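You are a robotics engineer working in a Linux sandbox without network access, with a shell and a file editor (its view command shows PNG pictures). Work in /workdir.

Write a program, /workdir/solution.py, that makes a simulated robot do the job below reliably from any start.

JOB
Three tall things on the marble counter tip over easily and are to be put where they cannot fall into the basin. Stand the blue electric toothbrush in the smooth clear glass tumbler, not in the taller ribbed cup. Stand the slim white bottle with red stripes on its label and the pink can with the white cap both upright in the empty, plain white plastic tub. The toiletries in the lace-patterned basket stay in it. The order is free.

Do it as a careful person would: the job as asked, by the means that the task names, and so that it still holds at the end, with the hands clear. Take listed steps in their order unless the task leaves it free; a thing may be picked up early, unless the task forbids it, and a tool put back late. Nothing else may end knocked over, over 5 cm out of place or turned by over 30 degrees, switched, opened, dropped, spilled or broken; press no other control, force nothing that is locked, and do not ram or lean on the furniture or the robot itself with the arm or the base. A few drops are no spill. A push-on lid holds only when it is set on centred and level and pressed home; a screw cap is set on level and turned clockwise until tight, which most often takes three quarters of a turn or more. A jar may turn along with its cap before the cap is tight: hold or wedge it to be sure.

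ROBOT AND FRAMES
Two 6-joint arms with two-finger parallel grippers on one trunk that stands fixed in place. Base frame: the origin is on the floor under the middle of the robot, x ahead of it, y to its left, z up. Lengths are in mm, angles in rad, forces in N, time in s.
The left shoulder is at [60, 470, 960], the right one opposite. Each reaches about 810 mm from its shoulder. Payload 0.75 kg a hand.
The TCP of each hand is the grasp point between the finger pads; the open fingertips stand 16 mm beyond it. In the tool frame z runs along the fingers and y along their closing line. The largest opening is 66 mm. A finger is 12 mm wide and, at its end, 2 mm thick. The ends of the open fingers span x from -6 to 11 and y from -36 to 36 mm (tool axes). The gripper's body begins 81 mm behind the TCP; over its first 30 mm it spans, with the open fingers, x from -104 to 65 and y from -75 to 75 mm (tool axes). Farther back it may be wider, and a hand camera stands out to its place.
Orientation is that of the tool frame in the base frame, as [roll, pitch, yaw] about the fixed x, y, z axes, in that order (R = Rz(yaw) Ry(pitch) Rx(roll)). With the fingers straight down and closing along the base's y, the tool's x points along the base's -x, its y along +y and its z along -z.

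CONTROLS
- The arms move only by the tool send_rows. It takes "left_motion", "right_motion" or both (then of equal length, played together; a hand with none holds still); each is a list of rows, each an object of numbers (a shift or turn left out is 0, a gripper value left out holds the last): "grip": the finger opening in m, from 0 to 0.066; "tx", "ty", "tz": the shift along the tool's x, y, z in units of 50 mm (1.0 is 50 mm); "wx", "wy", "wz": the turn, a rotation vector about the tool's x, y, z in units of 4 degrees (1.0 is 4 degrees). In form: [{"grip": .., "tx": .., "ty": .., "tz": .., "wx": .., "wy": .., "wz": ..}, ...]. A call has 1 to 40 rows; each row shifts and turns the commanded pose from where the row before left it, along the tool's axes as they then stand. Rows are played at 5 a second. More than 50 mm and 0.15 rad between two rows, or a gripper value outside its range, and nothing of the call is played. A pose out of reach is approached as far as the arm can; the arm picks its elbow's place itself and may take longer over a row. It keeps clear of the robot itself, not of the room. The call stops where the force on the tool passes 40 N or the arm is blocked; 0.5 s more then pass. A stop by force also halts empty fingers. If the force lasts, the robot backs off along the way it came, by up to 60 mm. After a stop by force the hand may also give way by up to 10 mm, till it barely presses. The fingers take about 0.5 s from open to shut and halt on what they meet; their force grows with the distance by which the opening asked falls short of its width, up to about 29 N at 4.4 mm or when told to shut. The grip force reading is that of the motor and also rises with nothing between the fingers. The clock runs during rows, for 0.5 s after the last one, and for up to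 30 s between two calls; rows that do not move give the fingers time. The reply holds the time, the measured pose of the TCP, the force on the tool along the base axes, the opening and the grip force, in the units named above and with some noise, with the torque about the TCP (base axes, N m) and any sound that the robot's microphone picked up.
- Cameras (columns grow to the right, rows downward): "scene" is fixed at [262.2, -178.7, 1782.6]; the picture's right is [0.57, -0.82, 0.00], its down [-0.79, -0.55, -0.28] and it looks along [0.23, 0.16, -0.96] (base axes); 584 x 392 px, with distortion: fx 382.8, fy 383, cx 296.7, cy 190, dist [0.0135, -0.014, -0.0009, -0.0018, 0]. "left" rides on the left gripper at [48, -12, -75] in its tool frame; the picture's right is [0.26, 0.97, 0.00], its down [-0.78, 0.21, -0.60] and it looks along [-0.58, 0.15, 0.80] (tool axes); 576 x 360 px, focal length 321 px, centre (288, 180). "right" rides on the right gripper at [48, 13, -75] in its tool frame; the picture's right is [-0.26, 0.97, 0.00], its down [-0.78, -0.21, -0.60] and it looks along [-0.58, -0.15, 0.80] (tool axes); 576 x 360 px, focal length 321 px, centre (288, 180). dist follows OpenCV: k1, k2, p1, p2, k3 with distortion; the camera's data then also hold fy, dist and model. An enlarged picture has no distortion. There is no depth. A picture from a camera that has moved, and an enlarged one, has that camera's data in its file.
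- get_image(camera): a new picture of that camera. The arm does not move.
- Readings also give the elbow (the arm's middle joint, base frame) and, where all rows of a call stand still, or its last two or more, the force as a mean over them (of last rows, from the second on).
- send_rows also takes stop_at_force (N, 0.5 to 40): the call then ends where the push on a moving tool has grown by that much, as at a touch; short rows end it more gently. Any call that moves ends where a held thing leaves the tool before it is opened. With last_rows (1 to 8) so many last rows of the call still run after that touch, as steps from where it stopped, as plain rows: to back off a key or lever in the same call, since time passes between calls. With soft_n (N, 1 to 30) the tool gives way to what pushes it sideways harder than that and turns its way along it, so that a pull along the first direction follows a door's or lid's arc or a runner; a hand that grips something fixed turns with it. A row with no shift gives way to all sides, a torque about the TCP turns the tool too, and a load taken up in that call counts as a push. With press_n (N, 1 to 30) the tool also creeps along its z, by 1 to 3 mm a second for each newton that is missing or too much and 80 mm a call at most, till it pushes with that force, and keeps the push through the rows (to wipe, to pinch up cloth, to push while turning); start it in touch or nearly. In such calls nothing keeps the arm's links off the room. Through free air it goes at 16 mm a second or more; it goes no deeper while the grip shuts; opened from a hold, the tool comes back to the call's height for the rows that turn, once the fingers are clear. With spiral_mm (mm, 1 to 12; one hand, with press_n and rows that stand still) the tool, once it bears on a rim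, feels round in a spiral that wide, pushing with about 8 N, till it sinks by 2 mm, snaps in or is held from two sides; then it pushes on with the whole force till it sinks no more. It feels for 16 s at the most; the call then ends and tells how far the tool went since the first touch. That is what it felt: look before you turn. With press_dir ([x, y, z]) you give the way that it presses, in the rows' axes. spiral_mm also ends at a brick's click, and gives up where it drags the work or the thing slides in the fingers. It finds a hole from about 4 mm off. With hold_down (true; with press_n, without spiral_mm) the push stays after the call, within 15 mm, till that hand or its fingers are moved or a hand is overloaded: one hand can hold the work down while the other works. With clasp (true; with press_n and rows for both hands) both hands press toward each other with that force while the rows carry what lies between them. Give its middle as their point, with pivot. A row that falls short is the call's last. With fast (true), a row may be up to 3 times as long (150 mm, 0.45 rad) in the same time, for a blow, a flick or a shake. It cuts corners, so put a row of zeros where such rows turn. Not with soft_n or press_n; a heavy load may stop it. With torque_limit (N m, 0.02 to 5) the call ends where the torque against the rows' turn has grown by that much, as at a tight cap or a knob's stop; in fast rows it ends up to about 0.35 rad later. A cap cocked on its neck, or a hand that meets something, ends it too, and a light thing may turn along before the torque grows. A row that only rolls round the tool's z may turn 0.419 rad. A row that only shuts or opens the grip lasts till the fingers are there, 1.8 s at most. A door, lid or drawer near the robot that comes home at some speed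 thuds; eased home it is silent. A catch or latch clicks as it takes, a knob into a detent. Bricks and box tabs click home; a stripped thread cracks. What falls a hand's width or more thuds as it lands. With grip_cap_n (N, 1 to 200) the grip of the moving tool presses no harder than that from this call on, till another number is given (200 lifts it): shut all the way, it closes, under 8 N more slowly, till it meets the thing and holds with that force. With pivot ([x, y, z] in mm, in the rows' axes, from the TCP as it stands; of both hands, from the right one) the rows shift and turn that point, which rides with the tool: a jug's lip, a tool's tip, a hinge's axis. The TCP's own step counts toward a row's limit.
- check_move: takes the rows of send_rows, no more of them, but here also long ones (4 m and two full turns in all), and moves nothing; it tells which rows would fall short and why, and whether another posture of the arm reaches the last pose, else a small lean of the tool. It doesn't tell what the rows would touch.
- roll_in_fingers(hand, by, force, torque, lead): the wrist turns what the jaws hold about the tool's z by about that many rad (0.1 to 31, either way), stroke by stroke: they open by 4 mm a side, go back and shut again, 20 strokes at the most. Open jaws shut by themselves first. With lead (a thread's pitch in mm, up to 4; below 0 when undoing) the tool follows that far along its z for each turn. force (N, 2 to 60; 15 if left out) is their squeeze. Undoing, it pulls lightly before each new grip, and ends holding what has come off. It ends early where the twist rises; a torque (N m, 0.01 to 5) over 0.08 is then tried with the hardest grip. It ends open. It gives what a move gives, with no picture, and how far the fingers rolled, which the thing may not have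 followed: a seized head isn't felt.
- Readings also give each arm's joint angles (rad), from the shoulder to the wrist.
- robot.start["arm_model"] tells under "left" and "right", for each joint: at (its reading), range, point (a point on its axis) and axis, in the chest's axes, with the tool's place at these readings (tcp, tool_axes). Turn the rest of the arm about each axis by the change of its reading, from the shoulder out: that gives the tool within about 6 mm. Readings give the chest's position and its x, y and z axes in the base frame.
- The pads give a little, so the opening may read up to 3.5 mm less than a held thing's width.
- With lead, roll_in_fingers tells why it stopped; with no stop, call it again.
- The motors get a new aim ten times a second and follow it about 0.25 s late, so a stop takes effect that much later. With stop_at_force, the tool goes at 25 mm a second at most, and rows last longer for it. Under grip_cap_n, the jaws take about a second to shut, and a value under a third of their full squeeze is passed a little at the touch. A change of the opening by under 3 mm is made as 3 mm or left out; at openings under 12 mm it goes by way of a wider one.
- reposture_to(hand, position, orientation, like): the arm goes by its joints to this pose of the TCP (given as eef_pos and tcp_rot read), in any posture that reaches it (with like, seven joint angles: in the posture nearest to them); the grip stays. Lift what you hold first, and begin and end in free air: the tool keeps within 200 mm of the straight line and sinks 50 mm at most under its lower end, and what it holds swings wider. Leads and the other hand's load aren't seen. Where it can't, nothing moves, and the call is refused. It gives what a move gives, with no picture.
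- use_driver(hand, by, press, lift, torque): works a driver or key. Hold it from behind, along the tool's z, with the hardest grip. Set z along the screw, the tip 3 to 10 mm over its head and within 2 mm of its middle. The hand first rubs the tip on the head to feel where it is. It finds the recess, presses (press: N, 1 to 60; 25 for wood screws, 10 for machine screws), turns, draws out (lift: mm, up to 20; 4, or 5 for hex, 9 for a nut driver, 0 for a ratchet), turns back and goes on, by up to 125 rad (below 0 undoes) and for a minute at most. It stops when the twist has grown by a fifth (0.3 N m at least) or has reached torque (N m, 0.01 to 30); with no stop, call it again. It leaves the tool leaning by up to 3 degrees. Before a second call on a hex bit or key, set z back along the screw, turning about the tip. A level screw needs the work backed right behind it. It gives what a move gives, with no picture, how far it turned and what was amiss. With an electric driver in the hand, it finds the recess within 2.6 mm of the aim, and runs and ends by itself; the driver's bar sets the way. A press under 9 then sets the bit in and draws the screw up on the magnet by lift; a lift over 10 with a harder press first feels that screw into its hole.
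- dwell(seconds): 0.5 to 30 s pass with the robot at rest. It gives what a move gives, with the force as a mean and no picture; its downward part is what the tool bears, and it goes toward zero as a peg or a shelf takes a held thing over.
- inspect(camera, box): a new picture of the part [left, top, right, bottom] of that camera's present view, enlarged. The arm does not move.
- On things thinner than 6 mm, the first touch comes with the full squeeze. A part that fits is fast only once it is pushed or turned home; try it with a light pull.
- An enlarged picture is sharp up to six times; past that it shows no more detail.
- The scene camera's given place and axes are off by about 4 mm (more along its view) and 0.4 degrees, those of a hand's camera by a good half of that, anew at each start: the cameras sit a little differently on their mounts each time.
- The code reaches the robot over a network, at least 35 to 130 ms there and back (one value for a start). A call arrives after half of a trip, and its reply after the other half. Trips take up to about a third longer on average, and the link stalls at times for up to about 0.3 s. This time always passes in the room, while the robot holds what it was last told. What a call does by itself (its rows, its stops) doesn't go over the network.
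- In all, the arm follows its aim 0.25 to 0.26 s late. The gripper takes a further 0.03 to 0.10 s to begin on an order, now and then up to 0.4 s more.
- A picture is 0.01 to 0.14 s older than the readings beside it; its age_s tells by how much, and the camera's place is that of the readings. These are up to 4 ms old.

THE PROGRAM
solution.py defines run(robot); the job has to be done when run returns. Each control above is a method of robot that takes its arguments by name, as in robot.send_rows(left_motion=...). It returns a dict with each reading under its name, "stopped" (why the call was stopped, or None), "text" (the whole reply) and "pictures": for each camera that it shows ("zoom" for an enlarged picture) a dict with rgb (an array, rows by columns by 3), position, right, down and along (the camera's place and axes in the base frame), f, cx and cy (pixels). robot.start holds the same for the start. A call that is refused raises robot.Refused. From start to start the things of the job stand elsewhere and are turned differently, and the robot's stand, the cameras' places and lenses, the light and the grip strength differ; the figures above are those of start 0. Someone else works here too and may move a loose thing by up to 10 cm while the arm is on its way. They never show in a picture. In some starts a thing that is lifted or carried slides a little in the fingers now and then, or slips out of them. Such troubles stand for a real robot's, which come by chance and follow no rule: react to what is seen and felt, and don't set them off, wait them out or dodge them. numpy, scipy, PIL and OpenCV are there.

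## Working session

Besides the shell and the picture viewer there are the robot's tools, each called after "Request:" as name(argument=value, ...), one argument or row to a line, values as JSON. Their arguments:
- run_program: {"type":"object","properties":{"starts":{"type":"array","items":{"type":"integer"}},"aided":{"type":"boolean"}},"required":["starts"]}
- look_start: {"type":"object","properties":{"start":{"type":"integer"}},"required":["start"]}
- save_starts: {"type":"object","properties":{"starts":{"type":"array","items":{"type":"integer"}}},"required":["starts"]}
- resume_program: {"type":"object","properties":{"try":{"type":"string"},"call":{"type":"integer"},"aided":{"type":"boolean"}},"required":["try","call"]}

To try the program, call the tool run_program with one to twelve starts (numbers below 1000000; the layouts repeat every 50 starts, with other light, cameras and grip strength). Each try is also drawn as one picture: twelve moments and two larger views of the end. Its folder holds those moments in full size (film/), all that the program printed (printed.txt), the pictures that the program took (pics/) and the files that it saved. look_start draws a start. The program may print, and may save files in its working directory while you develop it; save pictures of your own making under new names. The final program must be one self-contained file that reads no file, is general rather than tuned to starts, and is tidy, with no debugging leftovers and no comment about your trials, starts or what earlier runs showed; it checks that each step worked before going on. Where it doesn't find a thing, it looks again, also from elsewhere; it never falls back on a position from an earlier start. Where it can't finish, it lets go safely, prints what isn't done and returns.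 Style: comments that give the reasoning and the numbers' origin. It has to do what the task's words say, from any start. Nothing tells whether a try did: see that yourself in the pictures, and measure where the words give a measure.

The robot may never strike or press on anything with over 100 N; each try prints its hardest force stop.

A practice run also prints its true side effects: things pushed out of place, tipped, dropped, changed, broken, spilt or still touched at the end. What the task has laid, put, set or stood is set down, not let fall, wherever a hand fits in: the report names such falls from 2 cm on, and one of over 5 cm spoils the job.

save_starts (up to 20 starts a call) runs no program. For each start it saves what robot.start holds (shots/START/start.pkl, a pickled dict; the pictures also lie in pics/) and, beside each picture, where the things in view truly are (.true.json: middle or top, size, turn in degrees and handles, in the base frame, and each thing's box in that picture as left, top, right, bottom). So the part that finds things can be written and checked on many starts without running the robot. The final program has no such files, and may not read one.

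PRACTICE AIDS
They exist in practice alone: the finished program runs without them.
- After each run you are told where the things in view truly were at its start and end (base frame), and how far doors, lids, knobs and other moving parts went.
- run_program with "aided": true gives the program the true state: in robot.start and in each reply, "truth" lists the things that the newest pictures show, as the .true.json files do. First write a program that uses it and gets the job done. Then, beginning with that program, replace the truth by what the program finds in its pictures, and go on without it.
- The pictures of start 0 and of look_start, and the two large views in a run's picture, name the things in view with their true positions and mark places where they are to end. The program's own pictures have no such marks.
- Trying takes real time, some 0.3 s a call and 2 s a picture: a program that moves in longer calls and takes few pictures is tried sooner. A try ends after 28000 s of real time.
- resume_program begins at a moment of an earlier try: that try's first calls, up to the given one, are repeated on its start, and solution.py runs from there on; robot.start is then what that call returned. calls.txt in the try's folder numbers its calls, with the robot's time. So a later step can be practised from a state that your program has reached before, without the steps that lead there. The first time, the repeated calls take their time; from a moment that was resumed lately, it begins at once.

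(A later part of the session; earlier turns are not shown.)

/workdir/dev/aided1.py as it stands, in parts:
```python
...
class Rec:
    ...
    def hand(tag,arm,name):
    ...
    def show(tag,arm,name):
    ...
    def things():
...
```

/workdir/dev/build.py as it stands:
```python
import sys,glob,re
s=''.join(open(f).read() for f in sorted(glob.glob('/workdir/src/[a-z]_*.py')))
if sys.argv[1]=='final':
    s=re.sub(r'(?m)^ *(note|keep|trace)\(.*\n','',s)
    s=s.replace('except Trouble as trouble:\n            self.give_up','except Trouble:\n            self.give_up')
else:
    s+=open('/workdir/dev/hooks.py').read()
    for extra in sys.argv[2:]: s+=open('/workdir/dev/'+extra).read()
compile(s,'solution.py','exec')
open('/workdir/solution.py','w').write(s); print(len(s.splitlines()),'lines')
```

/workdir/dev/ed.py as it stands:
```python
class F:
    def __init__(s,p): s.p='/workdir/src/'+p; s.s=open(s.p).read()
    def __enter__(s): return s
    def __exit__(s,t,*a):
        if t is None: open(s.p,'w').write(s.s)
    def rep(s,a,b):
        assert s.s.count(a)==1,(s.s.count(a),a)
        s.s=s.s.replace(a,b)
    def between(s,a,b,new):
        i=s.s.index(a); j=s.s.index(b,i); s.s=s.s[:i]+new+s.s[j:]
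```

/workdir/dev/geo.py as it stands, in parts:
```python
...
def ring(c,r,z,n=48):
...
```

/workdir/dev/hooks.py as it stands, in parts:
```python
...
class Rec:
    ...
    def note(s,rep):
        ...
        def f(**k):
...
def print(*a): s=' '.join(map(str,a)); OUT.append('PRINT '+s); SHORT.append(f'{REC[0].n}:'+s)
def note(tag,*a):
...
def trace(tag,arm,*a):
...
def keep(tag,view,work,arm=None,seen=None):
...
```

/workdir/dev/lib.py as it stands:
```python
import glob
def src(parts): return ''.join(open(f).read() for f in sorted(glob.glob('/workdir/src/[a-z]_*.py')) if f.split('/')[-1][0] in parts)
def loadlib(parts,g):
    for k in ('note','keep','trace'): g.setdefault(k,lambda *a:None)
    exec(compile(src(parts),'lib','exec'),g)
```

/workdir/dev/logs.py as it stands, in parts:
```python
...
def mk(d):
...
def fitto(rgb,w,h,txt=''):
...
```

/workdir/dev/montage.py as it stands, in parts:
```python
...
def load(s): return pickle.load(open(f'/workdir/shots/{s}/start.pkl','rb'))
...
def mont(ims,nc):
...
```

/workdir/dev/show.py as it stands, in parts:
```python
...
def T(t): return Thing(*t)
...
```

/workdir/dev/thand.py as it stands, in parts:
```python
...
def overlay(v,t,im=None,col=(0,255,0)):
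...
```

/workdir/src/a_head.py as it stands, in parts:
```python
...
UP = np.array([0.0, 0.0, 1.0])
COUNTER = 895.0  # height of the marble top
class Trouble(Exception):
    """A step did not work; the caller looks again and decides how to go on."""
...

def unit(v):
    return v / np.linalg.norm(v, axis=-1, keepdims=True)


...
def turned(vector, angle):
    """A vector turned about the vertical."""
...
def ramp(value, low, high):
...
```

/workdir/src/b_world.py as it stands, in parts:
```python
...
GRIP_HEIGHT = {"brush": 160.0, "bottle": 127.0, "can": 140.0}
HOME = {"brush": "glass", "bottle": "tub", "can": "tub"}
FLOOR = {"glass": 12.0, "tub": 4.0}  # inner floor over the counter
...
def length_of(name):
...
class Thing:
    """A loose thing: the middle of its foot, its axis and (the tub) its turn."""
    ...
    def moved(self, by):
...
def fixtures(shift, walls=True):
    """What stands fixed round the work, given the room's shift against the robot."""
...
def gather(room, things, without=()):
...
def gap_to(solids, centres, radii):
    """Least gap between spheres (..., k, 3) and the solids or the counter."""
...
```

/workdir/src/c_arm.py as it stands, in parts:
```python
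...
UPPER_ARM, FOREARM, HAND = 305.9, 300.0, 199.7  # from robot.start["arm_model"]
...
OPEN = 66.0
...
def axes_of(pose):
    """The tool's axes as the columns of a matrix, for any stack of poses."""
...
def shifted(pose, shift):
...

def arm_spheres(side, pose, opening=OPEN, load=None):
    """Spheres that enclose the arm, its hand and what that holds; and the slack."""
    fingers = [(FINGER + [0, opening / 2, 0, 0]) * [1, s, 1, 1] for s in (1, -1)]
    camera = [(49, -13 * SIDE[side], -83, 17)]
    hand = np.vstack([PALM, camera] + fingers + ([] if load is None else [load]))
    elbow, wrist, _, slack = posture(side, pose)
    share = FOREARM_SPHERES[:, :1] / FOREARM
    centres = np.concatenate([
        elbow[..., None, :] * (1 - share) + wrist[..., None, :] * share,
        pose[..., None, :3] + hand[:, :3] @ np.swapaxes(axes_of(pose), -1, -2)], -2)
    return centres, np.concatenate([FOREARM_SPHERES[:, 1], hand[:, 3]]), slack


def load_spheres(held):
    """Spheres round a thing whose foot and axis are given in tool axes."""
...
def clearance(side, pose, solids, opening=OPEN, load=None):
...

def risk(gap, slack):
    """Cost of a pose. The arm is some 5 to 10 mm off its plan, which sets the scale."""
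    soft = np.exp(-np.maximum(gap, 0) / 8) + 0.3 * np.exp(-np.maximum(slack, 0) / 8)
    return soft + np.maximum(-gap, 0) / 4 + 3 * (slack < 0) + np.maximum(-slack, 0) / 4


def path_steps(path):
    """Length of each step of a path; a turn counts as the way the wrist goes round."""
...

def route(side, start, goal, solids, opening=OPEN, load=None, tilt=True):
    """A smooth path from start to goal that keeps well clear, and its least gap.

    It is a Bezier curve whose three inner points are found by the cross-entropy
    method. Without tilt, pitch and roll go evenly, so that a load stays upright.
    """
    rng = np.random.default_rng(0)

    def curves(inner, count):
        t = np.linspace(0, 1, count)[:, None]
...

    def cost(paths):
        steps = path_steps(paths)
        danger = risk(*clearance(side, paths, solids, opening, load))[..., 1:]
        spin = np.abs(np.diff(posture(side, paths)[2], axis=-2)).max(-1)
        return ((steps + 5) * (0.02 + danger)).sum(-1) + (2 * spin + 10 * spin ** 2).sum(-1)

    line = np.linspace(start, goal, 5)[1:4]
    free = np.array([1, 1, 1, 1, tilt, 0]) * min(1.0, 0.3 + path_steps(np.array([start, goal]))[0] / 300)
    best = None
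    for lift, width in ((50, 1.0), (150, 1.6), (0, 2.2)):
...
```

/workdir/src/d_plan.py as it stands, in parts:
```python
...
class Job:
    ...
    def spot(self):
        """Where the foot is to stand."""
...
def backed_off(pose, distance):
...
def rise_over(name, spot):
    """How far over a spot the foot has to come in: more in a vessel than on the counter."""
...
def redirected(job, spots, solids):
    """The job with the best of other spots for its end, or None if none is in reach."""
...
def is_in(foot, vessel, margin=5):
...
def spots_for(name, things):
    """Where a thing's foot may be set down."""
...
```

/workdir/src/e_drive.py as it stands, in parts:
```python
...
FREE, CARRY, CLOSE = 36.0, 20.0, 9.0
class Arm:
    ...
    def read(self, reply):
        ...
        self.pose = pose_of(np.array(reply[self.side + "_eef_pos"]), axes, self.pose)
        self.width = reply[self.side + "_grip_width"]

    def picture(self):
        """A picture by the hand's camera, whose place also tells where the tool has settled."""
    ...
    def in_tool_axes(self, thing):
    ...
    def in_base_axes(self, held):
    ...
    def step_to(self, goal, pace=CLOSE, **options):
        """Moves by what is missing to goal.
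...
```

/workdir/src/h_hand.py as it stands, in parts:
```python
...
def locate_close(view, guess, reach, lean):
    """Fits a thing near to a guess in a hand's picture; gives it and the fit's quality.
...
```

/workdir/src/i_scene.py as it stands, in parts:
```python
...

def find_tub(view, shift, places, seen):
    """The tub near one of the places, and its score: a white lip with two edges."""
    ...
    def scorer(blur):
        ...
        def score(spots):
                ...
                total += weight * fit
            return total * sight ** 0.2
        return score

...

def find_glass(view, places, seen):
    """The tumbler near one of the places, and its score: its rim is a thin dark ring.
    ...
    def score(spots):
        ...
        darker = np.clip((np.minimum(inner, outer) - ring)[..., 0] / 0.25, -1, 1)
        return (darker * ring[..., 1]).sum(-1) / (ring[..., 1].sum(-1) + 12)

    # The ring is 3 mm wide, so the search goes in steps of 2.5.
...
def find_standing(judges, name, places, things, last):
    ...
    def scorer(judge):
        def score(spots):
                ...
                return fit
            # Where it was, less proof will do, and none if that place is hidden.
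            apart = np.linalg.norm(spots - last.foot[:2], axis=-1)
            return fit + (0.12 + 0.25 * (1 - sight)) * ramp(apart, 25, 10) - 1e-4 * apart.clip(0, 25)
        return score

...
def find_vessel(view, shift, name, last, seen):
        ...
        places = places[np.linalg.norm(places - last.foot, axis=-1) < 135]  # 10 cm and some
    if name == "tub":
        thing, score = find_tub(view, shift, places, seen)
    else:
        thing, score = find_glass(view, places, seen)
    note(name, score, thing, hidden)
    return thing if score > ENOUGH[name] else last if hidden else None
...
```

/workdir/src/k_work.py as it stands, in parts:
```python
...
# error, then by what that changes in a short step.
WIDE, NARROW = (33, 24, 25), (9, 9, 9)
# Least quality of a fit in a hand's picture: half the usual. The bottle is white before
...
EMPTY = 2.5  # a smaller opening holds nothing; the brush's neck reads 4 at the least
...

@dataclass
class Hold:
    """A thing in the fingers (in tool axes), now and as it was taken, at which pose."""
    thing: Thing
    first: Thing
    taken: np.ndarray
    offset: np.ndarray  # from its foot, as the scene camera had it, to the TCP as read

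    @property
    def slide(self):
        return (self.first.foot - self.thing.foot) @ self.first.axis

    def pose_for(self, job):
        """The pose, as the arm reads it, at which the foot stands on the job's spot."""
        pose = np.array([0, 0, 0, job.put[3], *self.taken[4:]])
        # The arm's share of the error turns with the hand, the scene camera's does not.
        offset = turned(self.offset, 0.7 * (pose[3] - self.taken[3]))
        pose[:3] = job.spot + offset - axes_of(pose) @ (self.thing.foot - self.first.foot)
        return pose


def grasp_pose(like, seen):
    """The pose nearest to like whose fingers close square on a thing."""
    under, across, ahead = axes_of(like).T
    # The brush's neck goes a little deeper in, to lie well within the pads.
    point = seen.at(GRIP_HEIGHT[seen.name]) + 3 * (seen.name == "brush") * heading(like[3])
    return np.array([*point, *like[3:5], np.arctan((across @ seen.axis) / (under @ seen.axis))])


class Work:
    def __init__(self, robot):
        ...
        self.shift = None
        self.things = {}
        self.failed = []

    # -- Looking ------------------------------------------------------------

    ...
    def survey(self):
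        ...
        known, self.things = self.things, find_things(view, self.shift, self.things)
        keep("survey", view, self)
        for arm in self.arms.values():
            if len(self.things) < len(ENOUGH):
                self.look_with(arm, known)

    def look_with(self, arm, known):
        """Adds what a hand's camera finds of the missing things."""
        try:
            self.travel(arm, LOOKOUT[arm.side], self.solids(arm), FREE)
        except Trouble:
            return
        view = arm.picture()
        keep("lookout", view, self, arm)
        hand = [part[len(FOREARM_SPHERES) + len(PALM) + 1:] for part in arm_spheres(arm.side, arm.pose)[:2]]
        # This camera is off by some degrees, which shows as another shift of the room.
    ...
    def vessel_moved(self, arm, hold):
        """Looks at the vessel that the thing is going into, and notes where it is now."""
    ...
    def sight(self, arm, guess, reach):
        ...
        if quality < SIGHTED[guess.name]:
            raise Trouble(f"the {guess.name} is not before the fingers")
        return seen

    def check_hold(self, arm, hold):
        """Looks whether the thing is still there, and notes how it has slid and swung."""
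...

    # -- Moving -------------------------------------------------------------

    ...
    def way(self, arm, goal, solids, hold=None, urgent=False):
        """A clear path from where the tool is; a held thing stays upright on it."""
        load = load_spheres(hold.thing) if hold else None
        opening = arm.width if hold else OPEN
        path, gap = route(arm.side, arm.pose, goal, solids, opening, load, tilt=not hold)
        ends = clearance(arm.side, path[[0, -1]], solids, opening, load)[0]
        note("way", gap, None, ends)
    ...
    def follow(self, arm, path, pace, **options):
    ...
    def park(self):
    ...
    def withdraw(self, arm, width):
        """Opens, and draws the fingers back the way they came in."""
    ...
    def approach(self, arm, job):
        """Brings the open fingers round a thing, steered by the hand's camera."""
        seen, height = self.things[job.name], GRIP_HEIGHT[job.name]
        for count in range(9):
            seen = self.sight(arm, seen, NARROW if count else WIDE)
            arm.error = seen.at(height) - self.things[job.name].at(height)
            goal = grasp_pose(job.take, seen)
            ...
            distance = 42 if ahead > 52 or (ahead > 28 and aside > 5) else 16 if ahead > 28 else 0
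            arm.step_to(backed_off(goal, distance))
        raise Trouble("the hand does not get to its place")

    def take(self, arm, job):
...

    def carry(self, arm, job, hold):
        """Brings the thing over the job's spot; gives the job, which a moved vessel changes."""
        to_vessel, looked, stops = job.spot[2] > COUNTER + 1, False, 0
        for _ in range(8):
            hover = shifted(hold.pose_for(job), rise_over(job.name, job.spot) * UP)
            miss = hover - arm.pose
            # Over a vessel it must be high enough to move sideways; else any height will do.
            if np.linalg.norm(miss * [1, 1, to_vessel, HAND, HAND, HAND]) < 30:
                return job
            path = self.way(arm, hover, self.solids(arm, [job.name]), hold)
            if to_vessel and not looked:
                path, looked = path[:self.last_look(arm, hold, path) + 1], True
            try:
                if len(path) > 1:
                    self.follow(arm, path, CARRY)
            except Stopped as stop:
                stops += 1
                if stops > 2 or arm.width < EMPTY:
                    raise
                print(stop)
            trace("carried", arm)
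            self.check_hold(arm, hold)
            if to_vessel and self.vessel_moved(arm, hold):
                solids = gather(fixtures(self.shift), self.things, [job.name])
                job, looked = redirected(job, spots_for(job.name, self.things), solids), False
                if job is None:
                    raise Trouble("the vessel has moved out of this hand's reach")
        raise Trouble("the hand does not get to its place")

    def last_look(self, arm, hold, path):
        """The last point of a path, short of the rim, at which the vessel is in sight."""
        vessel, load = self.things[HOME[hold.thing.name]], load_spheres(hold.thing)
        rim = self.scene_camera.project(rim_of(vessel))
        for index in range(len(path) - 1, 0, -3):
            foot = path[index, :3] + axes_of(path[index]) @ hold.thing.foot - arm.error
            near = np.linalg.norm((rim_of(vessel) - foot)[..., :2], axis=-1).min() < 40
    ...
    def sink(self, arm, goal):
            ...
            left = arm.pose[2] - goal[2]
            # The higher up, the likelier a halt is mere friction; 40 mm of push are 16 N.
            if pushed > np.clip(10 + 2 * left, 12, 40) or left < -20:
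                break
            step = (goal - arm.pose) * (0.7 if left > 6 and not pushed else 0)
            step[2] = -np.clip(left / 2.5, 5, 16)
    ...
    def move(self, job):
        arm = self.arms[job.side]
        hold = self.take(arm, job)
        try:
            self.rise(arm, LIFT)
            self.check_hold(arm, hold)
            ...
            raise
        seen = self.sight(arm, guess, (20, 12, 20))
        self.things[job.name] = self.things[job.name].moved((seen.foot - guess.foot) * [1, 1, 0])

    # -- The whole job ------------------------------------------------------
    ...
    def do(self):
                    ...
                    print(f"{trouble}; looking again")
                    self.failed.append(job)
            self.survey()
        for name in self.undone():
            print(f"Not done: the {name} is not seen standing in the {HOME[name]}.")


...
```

```bash
cd /workdir/dev; cat > theld3.py <<'EOF'
from logs import *
from thand import overlay
from show import T
import sys
np.set_printoptions(suppress=True,linewidth=200)
def tool(t,P): R=axes_of(P); return Thing(t.name,(t.foot-P[:3])@R,t.axis@R)
def base(t,P): R=axes_of(P); return Thing(t.name,P[:3]+R@t.foot,R@t.axis)
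rows=pickle.load(open('/tmp/held.pkl','rb')); ims=[]; res={}
for r in rows:
    n=r['name']; big=abs(r['true'])>11 or r['tilt']>4
    if len(sys.argv)>1 and not big: continue
    v=mk(r['view']); first=T(r['first']); P=r['P']
    room=min(55,length_of(n)-GRIP_HEIGHT[n]+16)/2
    t,q=locate_close(v,base(first.moved((3-room)*first.axis),P),(3,room+6,9),0.08)
    h=tool(t,P); slide=-(h.foot@h.axis)+first.foot@first.axis
    res.setdefault(n,[]).append((q,slide-r['true']))
    if big or abs(slide-r['true'])>9 or q<SIGHT[n] if (SIGHT:={"brush": 0.16, "bottle": 0.08, "can": 0.17}) else 0:
        print(r['run'],r['i'],n,f"q{q:.2f} slide {slide:.0f} true {r['true']:.0f} tilt {r['tilt']} lean {np.degrees(h.axis-first.axis).round()} w{r['width']}")
        ims.append(fitto(np.ascontiguousarray(overlay(v,t)[::-1,::-1][:,100:480]),304,288,f"{r['run']} {r['i']}"))
for n,a in res.items(): a=np.array(a); print(n,np.percentile(a[:,0],[0,5,50]).round(2),np.percentile(a[:,1],[0,5,50,95,100]).round())
cv2.imwrite('/tmp/show.png',mont(ims[-30:],6))
EOF
python theld3.py
```

```text
011_21 20 can q0.37 slide 0 true 10 tilt 4 lean [ 1.  1. -2.] w44.9
011_21 22 can q0.41 slide 0 true 17 tilt 6 lean [ 1.  1. -2.] w44.9
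011_21 24 can q0.38 slide -0 true 15 tilt 4 lean [ 1.  0. -2.] w44.9
011_22 7 can q0.35 slide 13 true 13 tilt 0 lean [-0. -1.  1.] w44.2
011_22 8 can q0.33 slide 13 true 13 tilt 1 lean [-0. -1.  1.] w44.2
011_24 6 can q0.19 slide 26 true 28 tilt 1 lean [-0.  1.  0.] w44.3
011_24 7 can q0.20 slide 26 true 28 tilt 1 lean [-1.  0.  1.] w44.3
011_24 40 bottle q0.25 slide 19 true 20 tilt 3 lean [-0. -2.  0.] w19.4
011_24 41 bottle q0.24 slide 19 true 20 tilt 1 lean [-0. -2.  0.] w19.4
011_26 7 can q0.38 slide -1 true -11 tilt 3 lean [ 0. -1. -1.] w41.8
011_26 9 can q0.36 slide -0 true -11 tilt 5 lean [ 0. -1. -1.] w41.8
011_26 11 can q0.40 slide -1 true -7 tilt 5 lean [ 0. -0. -1.] w41.8
011_29 7 bottle q0.12 slide 1 true 2 tilt 5 lean [-1. -0.  2.] w19.8
011_29 32 brush q0.14 slide 31 true 28 tilt 1 lean [-0. -1.  0.] w5.2
011_29 33 brush q0.09 slide 43 true 47 tilt 4 lean [-0.  1.  0.] w6.8
011_29 35 brush q0.11 slide 48 true 43 tilt 18 lean [ 0. -1. -0.] w6.8
011_29 37 brush q-0.00 slide 47 true 42 tilt 20 lean [-0.  2.  1.] w6.5
011_29 38 brush q0.00 slide 17 true -0 tilt 44 lean [ 0. -5. -0.] w4.7
011_30 10 can q0.20 slide 46 true 50 tilt 6 lean [ 0. -1. -0.] w42.9
011_30 12 can q0.22 slide 46 true 50 tilt 6 lean [ 0. -1. -0.] w42.9
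011_30 14 can q0.26 slide 44 true 51 tilt 6 lean [ 1. -0. -1.] w42.9
011_30 16 can q0.26 slide 44 true 51 tilt 6 lean [ 0. -0. -1.] w42.9
011_30 18 can q0.27 slide 45 true 51 tilt 6 lean [-0.  0.  1.] w42.9
011_30 20 can q0.30 slide 47 true 48 tilt 6 lean [-0. -2.  1.] w42.9
011_30 42 bottle q0.29 slide 22 true 24 tilt 1 lean [ 0.  0. -0.] w19.4
011_30 43 bottle q0.32 slide 22 true 23 tilt 0 lean [-0.  0.  1.] w19.4
011_30 59 bottle q0.29 slide 26 true 29 tilt 2 lean [ 0. -1.  0.] w19.0
011_30 60 bottle q0.36 slide 27 true 29 tilt 2 lean [-0. -1.  0.] w19.0
011_30 62 bottle q0.33 slide 26 true 28 tilt 1 lean [ 0. -1. -0.] w19.0
011_30 63 bottle q0.31 slide 26 true 28 tilt 0 lean [-0. -0.  0.] w19.0
011_30 112 bottle q0.05 slide 4 true 5 tilt 4 lean [ 0. -1. -1.] w19.8
011_30 114 bottle q0.07 slide 5 true 6 tilt 4 lean [ 0.  1. -0.] w19.8
011_30 128 bottle q0.15 slide 25 true 26 tilt 1 lean [-0. -0.  0.] w21.7
011_30 129 bottle q0.21 slide 25 true 24 tilt 3 lean [ 0. -1. -0.] w21.7
011_30 131 bottle q0.11 slide 25 true 26 tilt 2 lean [-0. -0.  0.] w21.7
011_30 133 bottle q0.18 slide 26 true 27 tilt 4 lean [ 0.  0. -1.] w21.7
011_30 134 bottle q0.15 slide 25 true 25 tilt 2 lean [ 0.  0. -1.] w21.3
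bottle [0.05 0.09 0.18] [-8. -4. -1.  3.  4.]
can [0.19 0.24 0.37] [-16.  -8.  -2.   5.  11.]
brush [-0.    0.11  0.36] [-5. -2.  0.  4. 17.]
```

```bash
cd /workdir/dev; cat > theld4.py <<'EOF'
from logs import *
from thand import overlay
from show import T
import sys
np.set_printoptions(suppress=True,linewidth=200)
def tool(t,P): R=axes_of(P); return Thing(t.name,(t.foot-P[:3])@R,t.axis@R)
def base(t,P): R=axes_of(P); return Thing(t.name,P[:3]+R@t.foot,R@t.axis)
rows=pickle.load(open('/tmp/held.pkl','rb')); ims=[]
for r in rows:
    if (r['run'],r['i']) not in [('011_29',k) for k in (32,33,35,37,38)]+[('011_30',112),('011_30',114),('011_30',12)]: continue
    n=r['name']; v=mk(r['view']); first=T(r['first']); P=r['P']; out=[]
    room=min(55,length_of(n)-GRIP_HEIGHT[n]+16)/2
    for sw in (0,-0.35,-0.18,0.18,0.35):
        R=Rotation.from_rotvec([0,-sw,0]); g=first.moved((3-room)*first.axis); g=Thing(n,R.apply(g.foot),R.apply(g.axis))
        t,q=locate_close(v,base(g,P),(3,room+6,9),0.08)
        h=tool(t,P); slide=-(h.foot@h.axis)+first.foot@first.axis
        out.append((q,slide,np.degrees(np.arctan2(-h.axis[2],-h.axis[0])-np.arctan2(-first.axis[2],-first.axis[0])),t))
    print(r['run'],r['i'],n,r['tilt'],round(r['true']),' | '.join(f'q{q:.2f} s{s:.0f} sw{w:.0f}' for q,s,w,_ in out))
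    ims.append(fitto(np.ascontiguousarray(overlay(v,max(out,key=lambda o:o[0])[3])[::-1,::-1][:,100:480]),380,360,f"{r['run']} {r['i']}"))
cv2.imwrite('/tmp/show.png',mont(ims,4))
EOF
time python theld4.py
```

```text
011_29 32 brush 1 28 q0.14 s31 sw-0 | q0.09 s43 sw-19 | q0.14 s30 sw-9 | q0.09 s28 sw10 | q0.04 s45 sw20
011_29 33 brush 4 47 q0.09 s43 sw-0 | q0.13 s48 sw-20 | q0.12 s55 sw-11 | q0.03 s43 sw10 | q0.03 s4 sw21
011_29 35 brush 18 43 q0.11 s48 sw0 | q0.18 s51 sw-19 | q0.15 s50 sw-10 | q0.10 s47 sw10 | q0.06 s47 sw21
011_29 37 brush 20 42 q-0.00 s47 sw-1 | q0.07 s48 sw-21 | q0.02 s48 sw-11 | q0.01 s6 sw10 | q0.01 s7 sw20
011_29 38 brush 44 0 q0.00 s17 sw0 | q0.03 s57 sw-20 | q0.01 s16 sw-10 | q0.02 s14 sw10 | q0.00 s14 sw19
011_30 12 can 6 50 q0.22 s46 sw1 | q0.19 s52 sw-20 | q0.19 s48 sw-9 | q0.21 s48 sw11 | q0.14 s42 sw19
011_30 112 bottle 4 5 q0.05 s4 sw1 | q-0.01 s8 sw-19 | q0.02 s6 sw-10 | q0.01 s1 sw9 | q0.00 s-2 sw20
011_30 114 bottle 4 6 q0.07 s5 sw0 | q0.00 s6 sw-20 | q0.02 s9 sw-9 | q0.01 s2 sw8 | q-0.01 s-2 sw20
real	0m9.708s
user	0m9.278s
sys	0m0.651s
```

View /tmp/show.png

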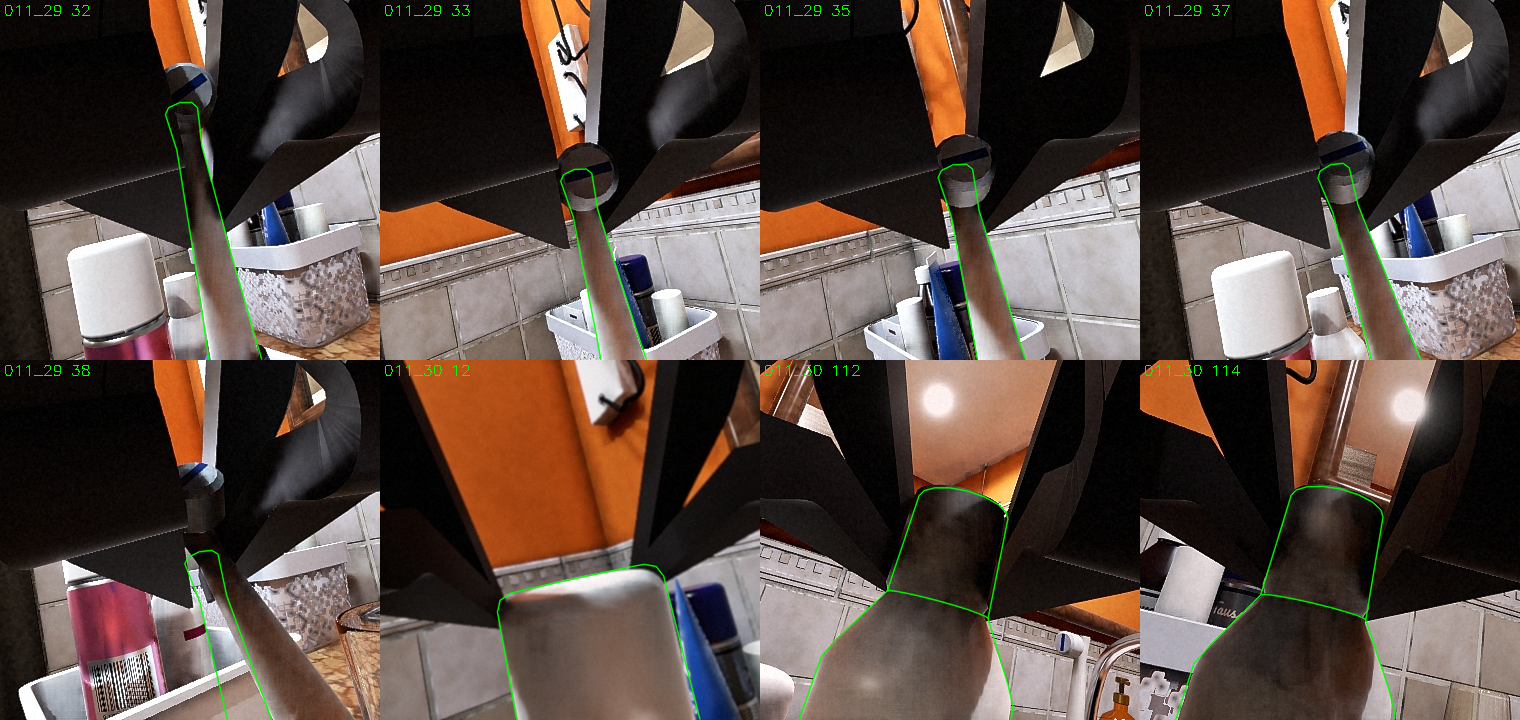

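```bash
cd /workdir/dev; cat > /tmp/e1.py <<'EOF'
from ed import F
with F('b_world.py') as f:
    f.rep('''HOME = {"brush"''','''# How far each can slide down in the fingers till the pads' lower edges reach its top.
SLIDE_ROOM = {"brush": 55.0, "bottle": 30.0, "can": 50.0}
HOME = {"brush"''')
with F('c_arm.py') as f:
    f.rep('''    centres = np.concatenate([
        elbow[..., None, :] * (1 - share) + wrist[..., None, :] * share,
        pose[..., None, :3] + hand[:, :3] @ np.swapaxes(axes_of(pose), -1, -2)], -2)
''','''    forearm = elbow[..., None, :] * (1 - share) + wrist[..., None, :] * share
    centres = np.concatenate([forearm, riding_with(pose, hand[:, :3])], -2)
''')
    f.rep('''def arm_spheres(''','''def riding_with(pose, points):
    """Points given in tool axes, in the base frame."""
    return pose[..., None, :3] + points @ np.swapaxes(axes_of(pose), -1, -2)


def arm_spheres(''')
    f.rep('''def risk(gap, slack):''','''def load_gap(pose, load, solids):
    return gap_to(solids, riding_with(pose, load[:, :3]), load[:, 3])


def risk(gap, slack):''')
    f.rep('''load=None, tilt=True):''','''load=None, slid=None):''')
    f.rep('''    method. Without tilt, pitch and roll go evenly, so that a load stays upright.
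''','''    method. With a load, pitch and roll go evenly, so that it stays upright; slid is
    where that would be after a slide, which is kept clear too as far as reach allows.
''')
    f.rep('''        danger = risk(*clearance(side, paths, solids, opening, load))[..., 1:]
''','''        danger = risk(*clearance(side, paths, solids, opening, load))
        if slid is not None:
            danger += 0.3 * ramp(load_gap(paths, slid, solids), 15, -15)
''')
    f.rep("(0.02 + danger)).sum(-1)","(0.02 + danger[..., 1:])).sum(-1)")
    f.rep('''    free = np.array([1, 1, 1, 1, tilt, 0]) * min(1.0, 0.3 + path_steps(np.array([start, goal]))[0] / 300)
''','''    free = np.array([1, 1, 1, 1, load is None, 0]) * min(1.0, 0.3 + path_steps(line).sum() / 150)
''')
with F('e_drive.py') as f:
    f.rep('''        self.width = reply[self.side + "_grip_width"]
''','''        self.width = reply[self.side + "_grip_width"]
        self.lift_force = reply[self.side + "_wrist_force"][2]
''')
with F('i_scene.py') as f:
    f.rep('''def find_tub(view, shift, places, seen):''','''def near_last(spots, last):
    """1 at the place where a thing last stood, 0 from 25 mm away or if there is none."""
    return ramp(np.linalg.norm(spots[:, :2] - last.foot[:2], axis=-1), 25, 10) if last else 0


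def find_tub(view, shift, places, last, seen):''')
    f.rep("            return total * sight ** 0.2\n","            return total * sight ** 0.2 + 0.15 * near_last(spots, last)\n")
    f.rep("def find_glass(view, places, seen):","def find_glass(view, places, last, seen):")
    f.rep('''        return (darker * ring[..., 1]).sum(-1) / (ring[..., 1].sum(-1) + 12)
''','''        fit = (darker * ring[..., 1]).sum(-1) / (ring[..., 1].sum(-1) + 12)
        return fit + 0.12 * near_last(spots, last)
''')
    f.rep('''            # Where it was, less proof will do, and none if that place is hidden.
            apart = np.linalg.norm(spots - last.foot[:2], axis=-1)
            return fit + (0.12 + 0.25 * (1 - sight)) * ramp(apart, 25, 10) - 1e-4 * apart.clip(0, 25)
''','''            # Where it was, less proof will do, and none if that place is hidden.
            apart = np.linalg.norm(spots - last.foot[:2], axis=-1).clip(0, 25)
            return fit + (0.12 + 0.25 * (1 - sight)) * near_last(spots, last) - 1e-4 * apart
''')
    f.rep('''    if name == "tub":
        thing, score = find_tub(view, shift, places, seen)
    else:
        thing, score = find_glass(view, places, seen)
''','''    # Where it was, less proof will do; but a small part of a rim would not place it well.
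    trusted = None if hidden else last
    if name == "tub":
        thing, score = find_tub(view, shift, places, trusted, seen)
    else:
        thing, score = find_glass(view, places, trusted, seen)
''')
with F('k_work.py') as f:
    f.rep("WIDE, NARROW = (33, 24, 25), (9, 9, 9)","WIDE, NARROW = (33, 32, 25), (9, 9, 9)")
    f.between('@dataclass\nclass Hold','def grasp_pose','''@dataclass
class Hold:
    """A thing in the fingers: how it was taken, and how far it has slid down since."""
    first: Thing  # in tool axes
    taken: np.ndarray  # the hand's pose
    offset: np.ndarray  # from its foot, as the scene camera had it, to the TCP as read
    slide: float = 0.0

    def slid_by(self, slide):
        return self.first.moved(-slide * self.first.axis)

    @property
    def thing(self):
        return self.slid_by(self.slide)

    @property
    def lowest(self):
        """Spheres round the thing if it slid on as far as it can."""
        return load_spheres(self.slid_by(SLIDE_ROOM[self.first.name]))

    def pose_for(self, job):
        """The pose, as the arm reads it, at which the foot stands on the job's spot."""
        # The arm's share of the error turns with the hand, the scene camera's does not.
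        offset = turned(self.offset, 0.7 * (job.put[3] - self.taken[3]))
        return np.array([*job.spot + offset + self.slide * UP, job.put[3], *self.taken[4:]])


''')
    f.rep('''        self.things = {}
        self.failed = []
''','''        self.things = {}
        self.stood = set()  # what a hand's camera has seen standing in its vessel
        self.failed = []
''')
    f.rep('''        keep("survey", view, self)
''','''        keep("survey", view, self)
        for name in self.stood - self.things.keys():
            # Little may show of a thing in a vessel, so no sight of it is no sign of harm.
            if HOME[name] in self.things and is_in(known[name].foot, self.things[HOME[name]]):
                self.things[name] = known[name]
        self.stood &= self.things.keys()
''')
    f.between('    def check_hold','    # -- Moving','''    def first_sight(self, arm, name):
        """A hand that is higher than it reads sees too little; it then tries lower down."""
        try:
            return self.sight(arm, self.things[name], WIDE)
        except Trouble:
            lower = shifted(arm.pose, -25 * UP)
            if clearance(arm.side, lower, self.solids(arm))[0] < 0:
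                raise
        for _ in range(2):
            arm.step_to(lower)
        return self.sight(arm, self.things[name], WIDE)

    def check_hold(self, arm, hold):
        """Looks whether the thing is still there, and notes how far it has slid."""
        view, name = arm.picture(), hold.first.name
        if arm.width < EMPTY:
            raise Trouble(f"the {name} slipped out")
        half = SLIDE_ROOM[name] / 2
        guess = arm.in_base_axes(hold.slid_by(half - 3))
        seen, quality = locate_close(view, guess, (3, half + 6, 9), lean=0.08)
        keep("held", view, self, arm, seen)
        # With only the slide unknown, even a dull fit in the hand's shadow tells it well.
        if quality > 0.02:
            held = arm.in_tool_axes(seen)
            hold.slide = hold.first.foot @ hold.first.axis - held.foot @ held.axis
        note("hold", quality, hold.slide, np.degrees(arm.in_tool_axes(seen).axis - hold.first.axis), arm.width)

''')
    f.rep('''        load = load_spheres(hold.thing) if hold else None
        opening = arm.width if hold else OPEN
        path, gap = route(arm.side, arm.pose, goal, solids, opening, load, tilt=not hold)
''','''        opening, load, slid = OPEN, None, None
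        if hold:
            opening, load, slid = arm.width, load_spheres(hold.thing), hold.lowest
        path, gap = route(arm.side, arm.pose, goal, solids, opening, load, slid)
''')
    f.rep('''        seen, height = self.things[job.name], GRIP_HEIGHT[job.name]
        for count in range(9):
            seen = self.sight(arm, seen, NARROW if count else WIDE)
''','''        seen, height = self.first_sight(arm, job.name), GRIP_HEIGHT[job.name]
        for count in range(9):
''')
    f.rep('''            arm.step_to(backed_off(goal, distance))
''','''            arm.step_to(backed_off(goal, distance))
            seen = self.sight(arm, seen, NARROW)
''')
    f.rep('''        except Trouble:
            self.withdraw(arm, OPEN)
            raise
        return Hold(held, held, taken,''','''        except Trouble:
            del self.things[job.name]  # the next look has to find it on its own merits
            self.withdraw(arm, OPEN)
            raise
        return Hold(held, taken,''')
    f.between('    def carry','    def last_look','''    def carry(self, arm, job, hold):
        """Brings the thing over the job's spot; gives the job, which a moved vessel changes."""
        to_vessel, looked, stops = job.spot[2] > COUNTER + 1, False, 0
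        for _ in range(16):
            hover = shifted(hold.pose_for(job), rise_over(job.name, job.spot) * UP)
            miss = hover - arm.pose
            # Over a vessel it must be high enough to move sideways; else any height will do.
            if np.linalg.norm(miss * [1, 1, to_vessel, HAND, HAND, HAND]) < 30:
                return job
            solids = self.solids(arm, [job.name])
            path = self.way(arm, hover, solids, hold)
            # Where a slide would make the foot catch something, look after every 25 mm.
            exposed = load_gap(path, hold.lowest, solids)[1:] < 3
            level = np.linalg.norm(np.diff(path[:, :2], axis=0), axis=-1)
            end = np.searchsorted(np.cumsum(level * exposed), 25)
            if to_vessel and not looked and (look := self.last_look(arm, hold, path)) <= end:
                end, looked = look, True
            try:
                if end:
                    self.follow(arm, path[:end + 1], CARRY)
            except Stopped as stop:
                stops += 1
                if stops > 2 or arm.width < EMPTY:
                    raise
                print(stop)
            trace("carried", arm, end, exposed.sum())
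            self.check_hold(arm, hold)
            if to_vessel and looked and self.vessel_moved(arm, hold):
                solids = gather(fixtures(self.shift), self.things, [job.name])
                job, looked = redirected(job, spots_for(job.name, self.things), solids), False
                if job is None:
                    raise Trouble("the vessel has moved out of this hand's reach")
        raise Trouble("the hand does not get to its place")

''')
    f.rep('''            # The higher up, the likelier a halt is mere friction; 40 mm of push are 16 N.
            if pushed > np.clip(10 + 2 * left, 12, 40) or left < -20:
                break
''','''            # Friction alone halts the arm for some 12 mm of command, for up to 36 where it
            # turns round, and reads as up to 8 N. The higher up, the likelier it is that.
            firm = arm.lift_force > 8 and pushed > max(10 + 2 * left, 12)
            if firm or pushed > 38 or left < -28:
                break
''')
    f.rep("> 17:","> 26:")
    f.rep('''        seen = self.sight(arm, guess, (20, 12, 20))
''','''        seen = self.sight(arm, guess, (20, 12, 20))
        self.stood.add(job.name)
''')
    f.rep('''        arm = self.arms[job.side]
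        hold = self.take(arm, job)
''','''        arm = self.arms[job.side]
        self.stood.discard(job.name)
        hold = self.take(arm, job)
''')
EOF
python /tmp/e1.py && python build.py dev; cat tsink.py | head -30; cat summ.py
```

```text
import sys,glob,re,numpy as np
A=[]
for p in sorted(glob.glob(f'/workdir/runs/{sys.argv[1]}_*/trace.txt')):
    seq=[]
    for l in open(p):
        w=l.split()
        if len(w)>2 and w[2]=='lower':
            m=re.search(r'lead\[([^\]]*)\] w\S+ F\[([^\]]*)\] \[([^\]]*)\] (\S+) T.*tilt (\d+) z\[([^,]*),',l)
            if m: seq.append((float(m[1].split()[2]),float(m[2].split(',')[2]),float(m[3].split()[2]),float(m[4]),float(m[6])))
        elif seq:
            z=seq[-1][-1]
            for s in seq: A.append((*s[:4],s[4]-z,p.split('/')[-2],s is seq[-1]))
            seq=[]
air=[a for a in A if a[4]>2]; 
print('air n',len(air),'Fz quantiles',np.quantile([a[1] for a in air],[0,.1,.5,.9,.99,1]))
print('air stalls'); [print(a) for a in sorted([a for a in air if a[3]>0],key=lambda a:-a[3])[:14]]
print('air Fz high'); [print(a) for a in sorted(air,key=lambda a:-a[1])[:6]]
print('final',sorted([(a[1],round(a[3])) for a in A if a[6]]))
import sys,glob,re
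for p in sorted(glob.glob(f'/workdir/runs/{sys.argv[1]}_*'),key=lambda p:int(p.split('start')[-1])):
    try: L=open(p+'/trace.txt').read().split('\n')
    except: print(p,'none'); continue
    out=p.split('/')[-1]; last=None
    for l in L:
        w=l.split()
        if not w: continue
        if w[0]=='JOB': out+=f'\n  {w[1]} {w[2][0]} c{w[3]}'
        elif w[0]=='sight': out+=f' s{w[1][1:]}'
        elif w[0]=='hold': out+=f' h{w[1][1:]}'+(f"({m})" if abs(m:=round(float(re.search(r'ax\[[^\]]*\] (\S+)',l)[1])))>3 else '')
        elif w[0]=='way' and float(w[1])<14: out+=f' way{w[1]}'
        elif w[0] in('PRINT','STOP','TXT','TROUBLE'): out+=' <'+l.strip()[:60]+'>'
        elif len(w)>2 and w[2]=='lower': last=l
        elif len(w)>2 and w[2]=='open' and last:
            m=re.search(r'\[([^\]]*)\] (\S+)( T.*)?$',last[last.index('F['):].split('] ',1)[1]); out+=f' left{float(m[1].split()[2]):.0f}'
            if m[3]: out+=' '+m[3][m[3].index('tilt'):].replace('.0','').replace('tilt ','t').split(',')[0]
            last=None
    print(out)Traceback (most recent call last):
  File "/tmp/e1.py", line 1, in <module>
    from ed import F
ModuleNotFoundError: No module named 'ed'
```

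```bash
cd /workdir/dev; export PYTHONPATH=/workdir/dev; python /tmp/e1.py && cat > /tmp/e2.py <<'EOF'
from ed import F
with F('a_head.py') as f:
    f.rep('''def unit(v):''','''class Unseen(Trouble):
    """A hand's camera does not show a thing where it should be."""


def unit(v):''')
with F('k_work.py') as f:
    f.rep('''            del self.things[job.name]  # the next look has to find it on its own merits
''','')
    f.rep('''raise Trouble(f"the {guess.name} is not before the fingers")''','''raise Unseen(f"the {guess.name} is not before the fingers")''')
    f.rep('''            return self.sight(arm, self.things[name], WIDE)
        except Trouble:''','''            return self.sight(arm, self.things[name], WIDE)
        except Unseen:''')
    f.rep('''                    self.failed.append(job)
''','''                    self.failed.append(job)
                    if isinstance(trouble, Unseen):
                        self.park()
                        del self.things[job.name]  # its old place is to count for nothing
''')
EOF
python /tmp/e2.py; python build.py dev; sed -i 's|elif w\[0\]==.hold.: out+=.*|elif w[0]=="hold": out+=f" h{w[1][1:]}"+(f"({m})" if abs(m:=round(float(w[2])))>5 else "")|' summ.py
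```

```text
1726 lines
```

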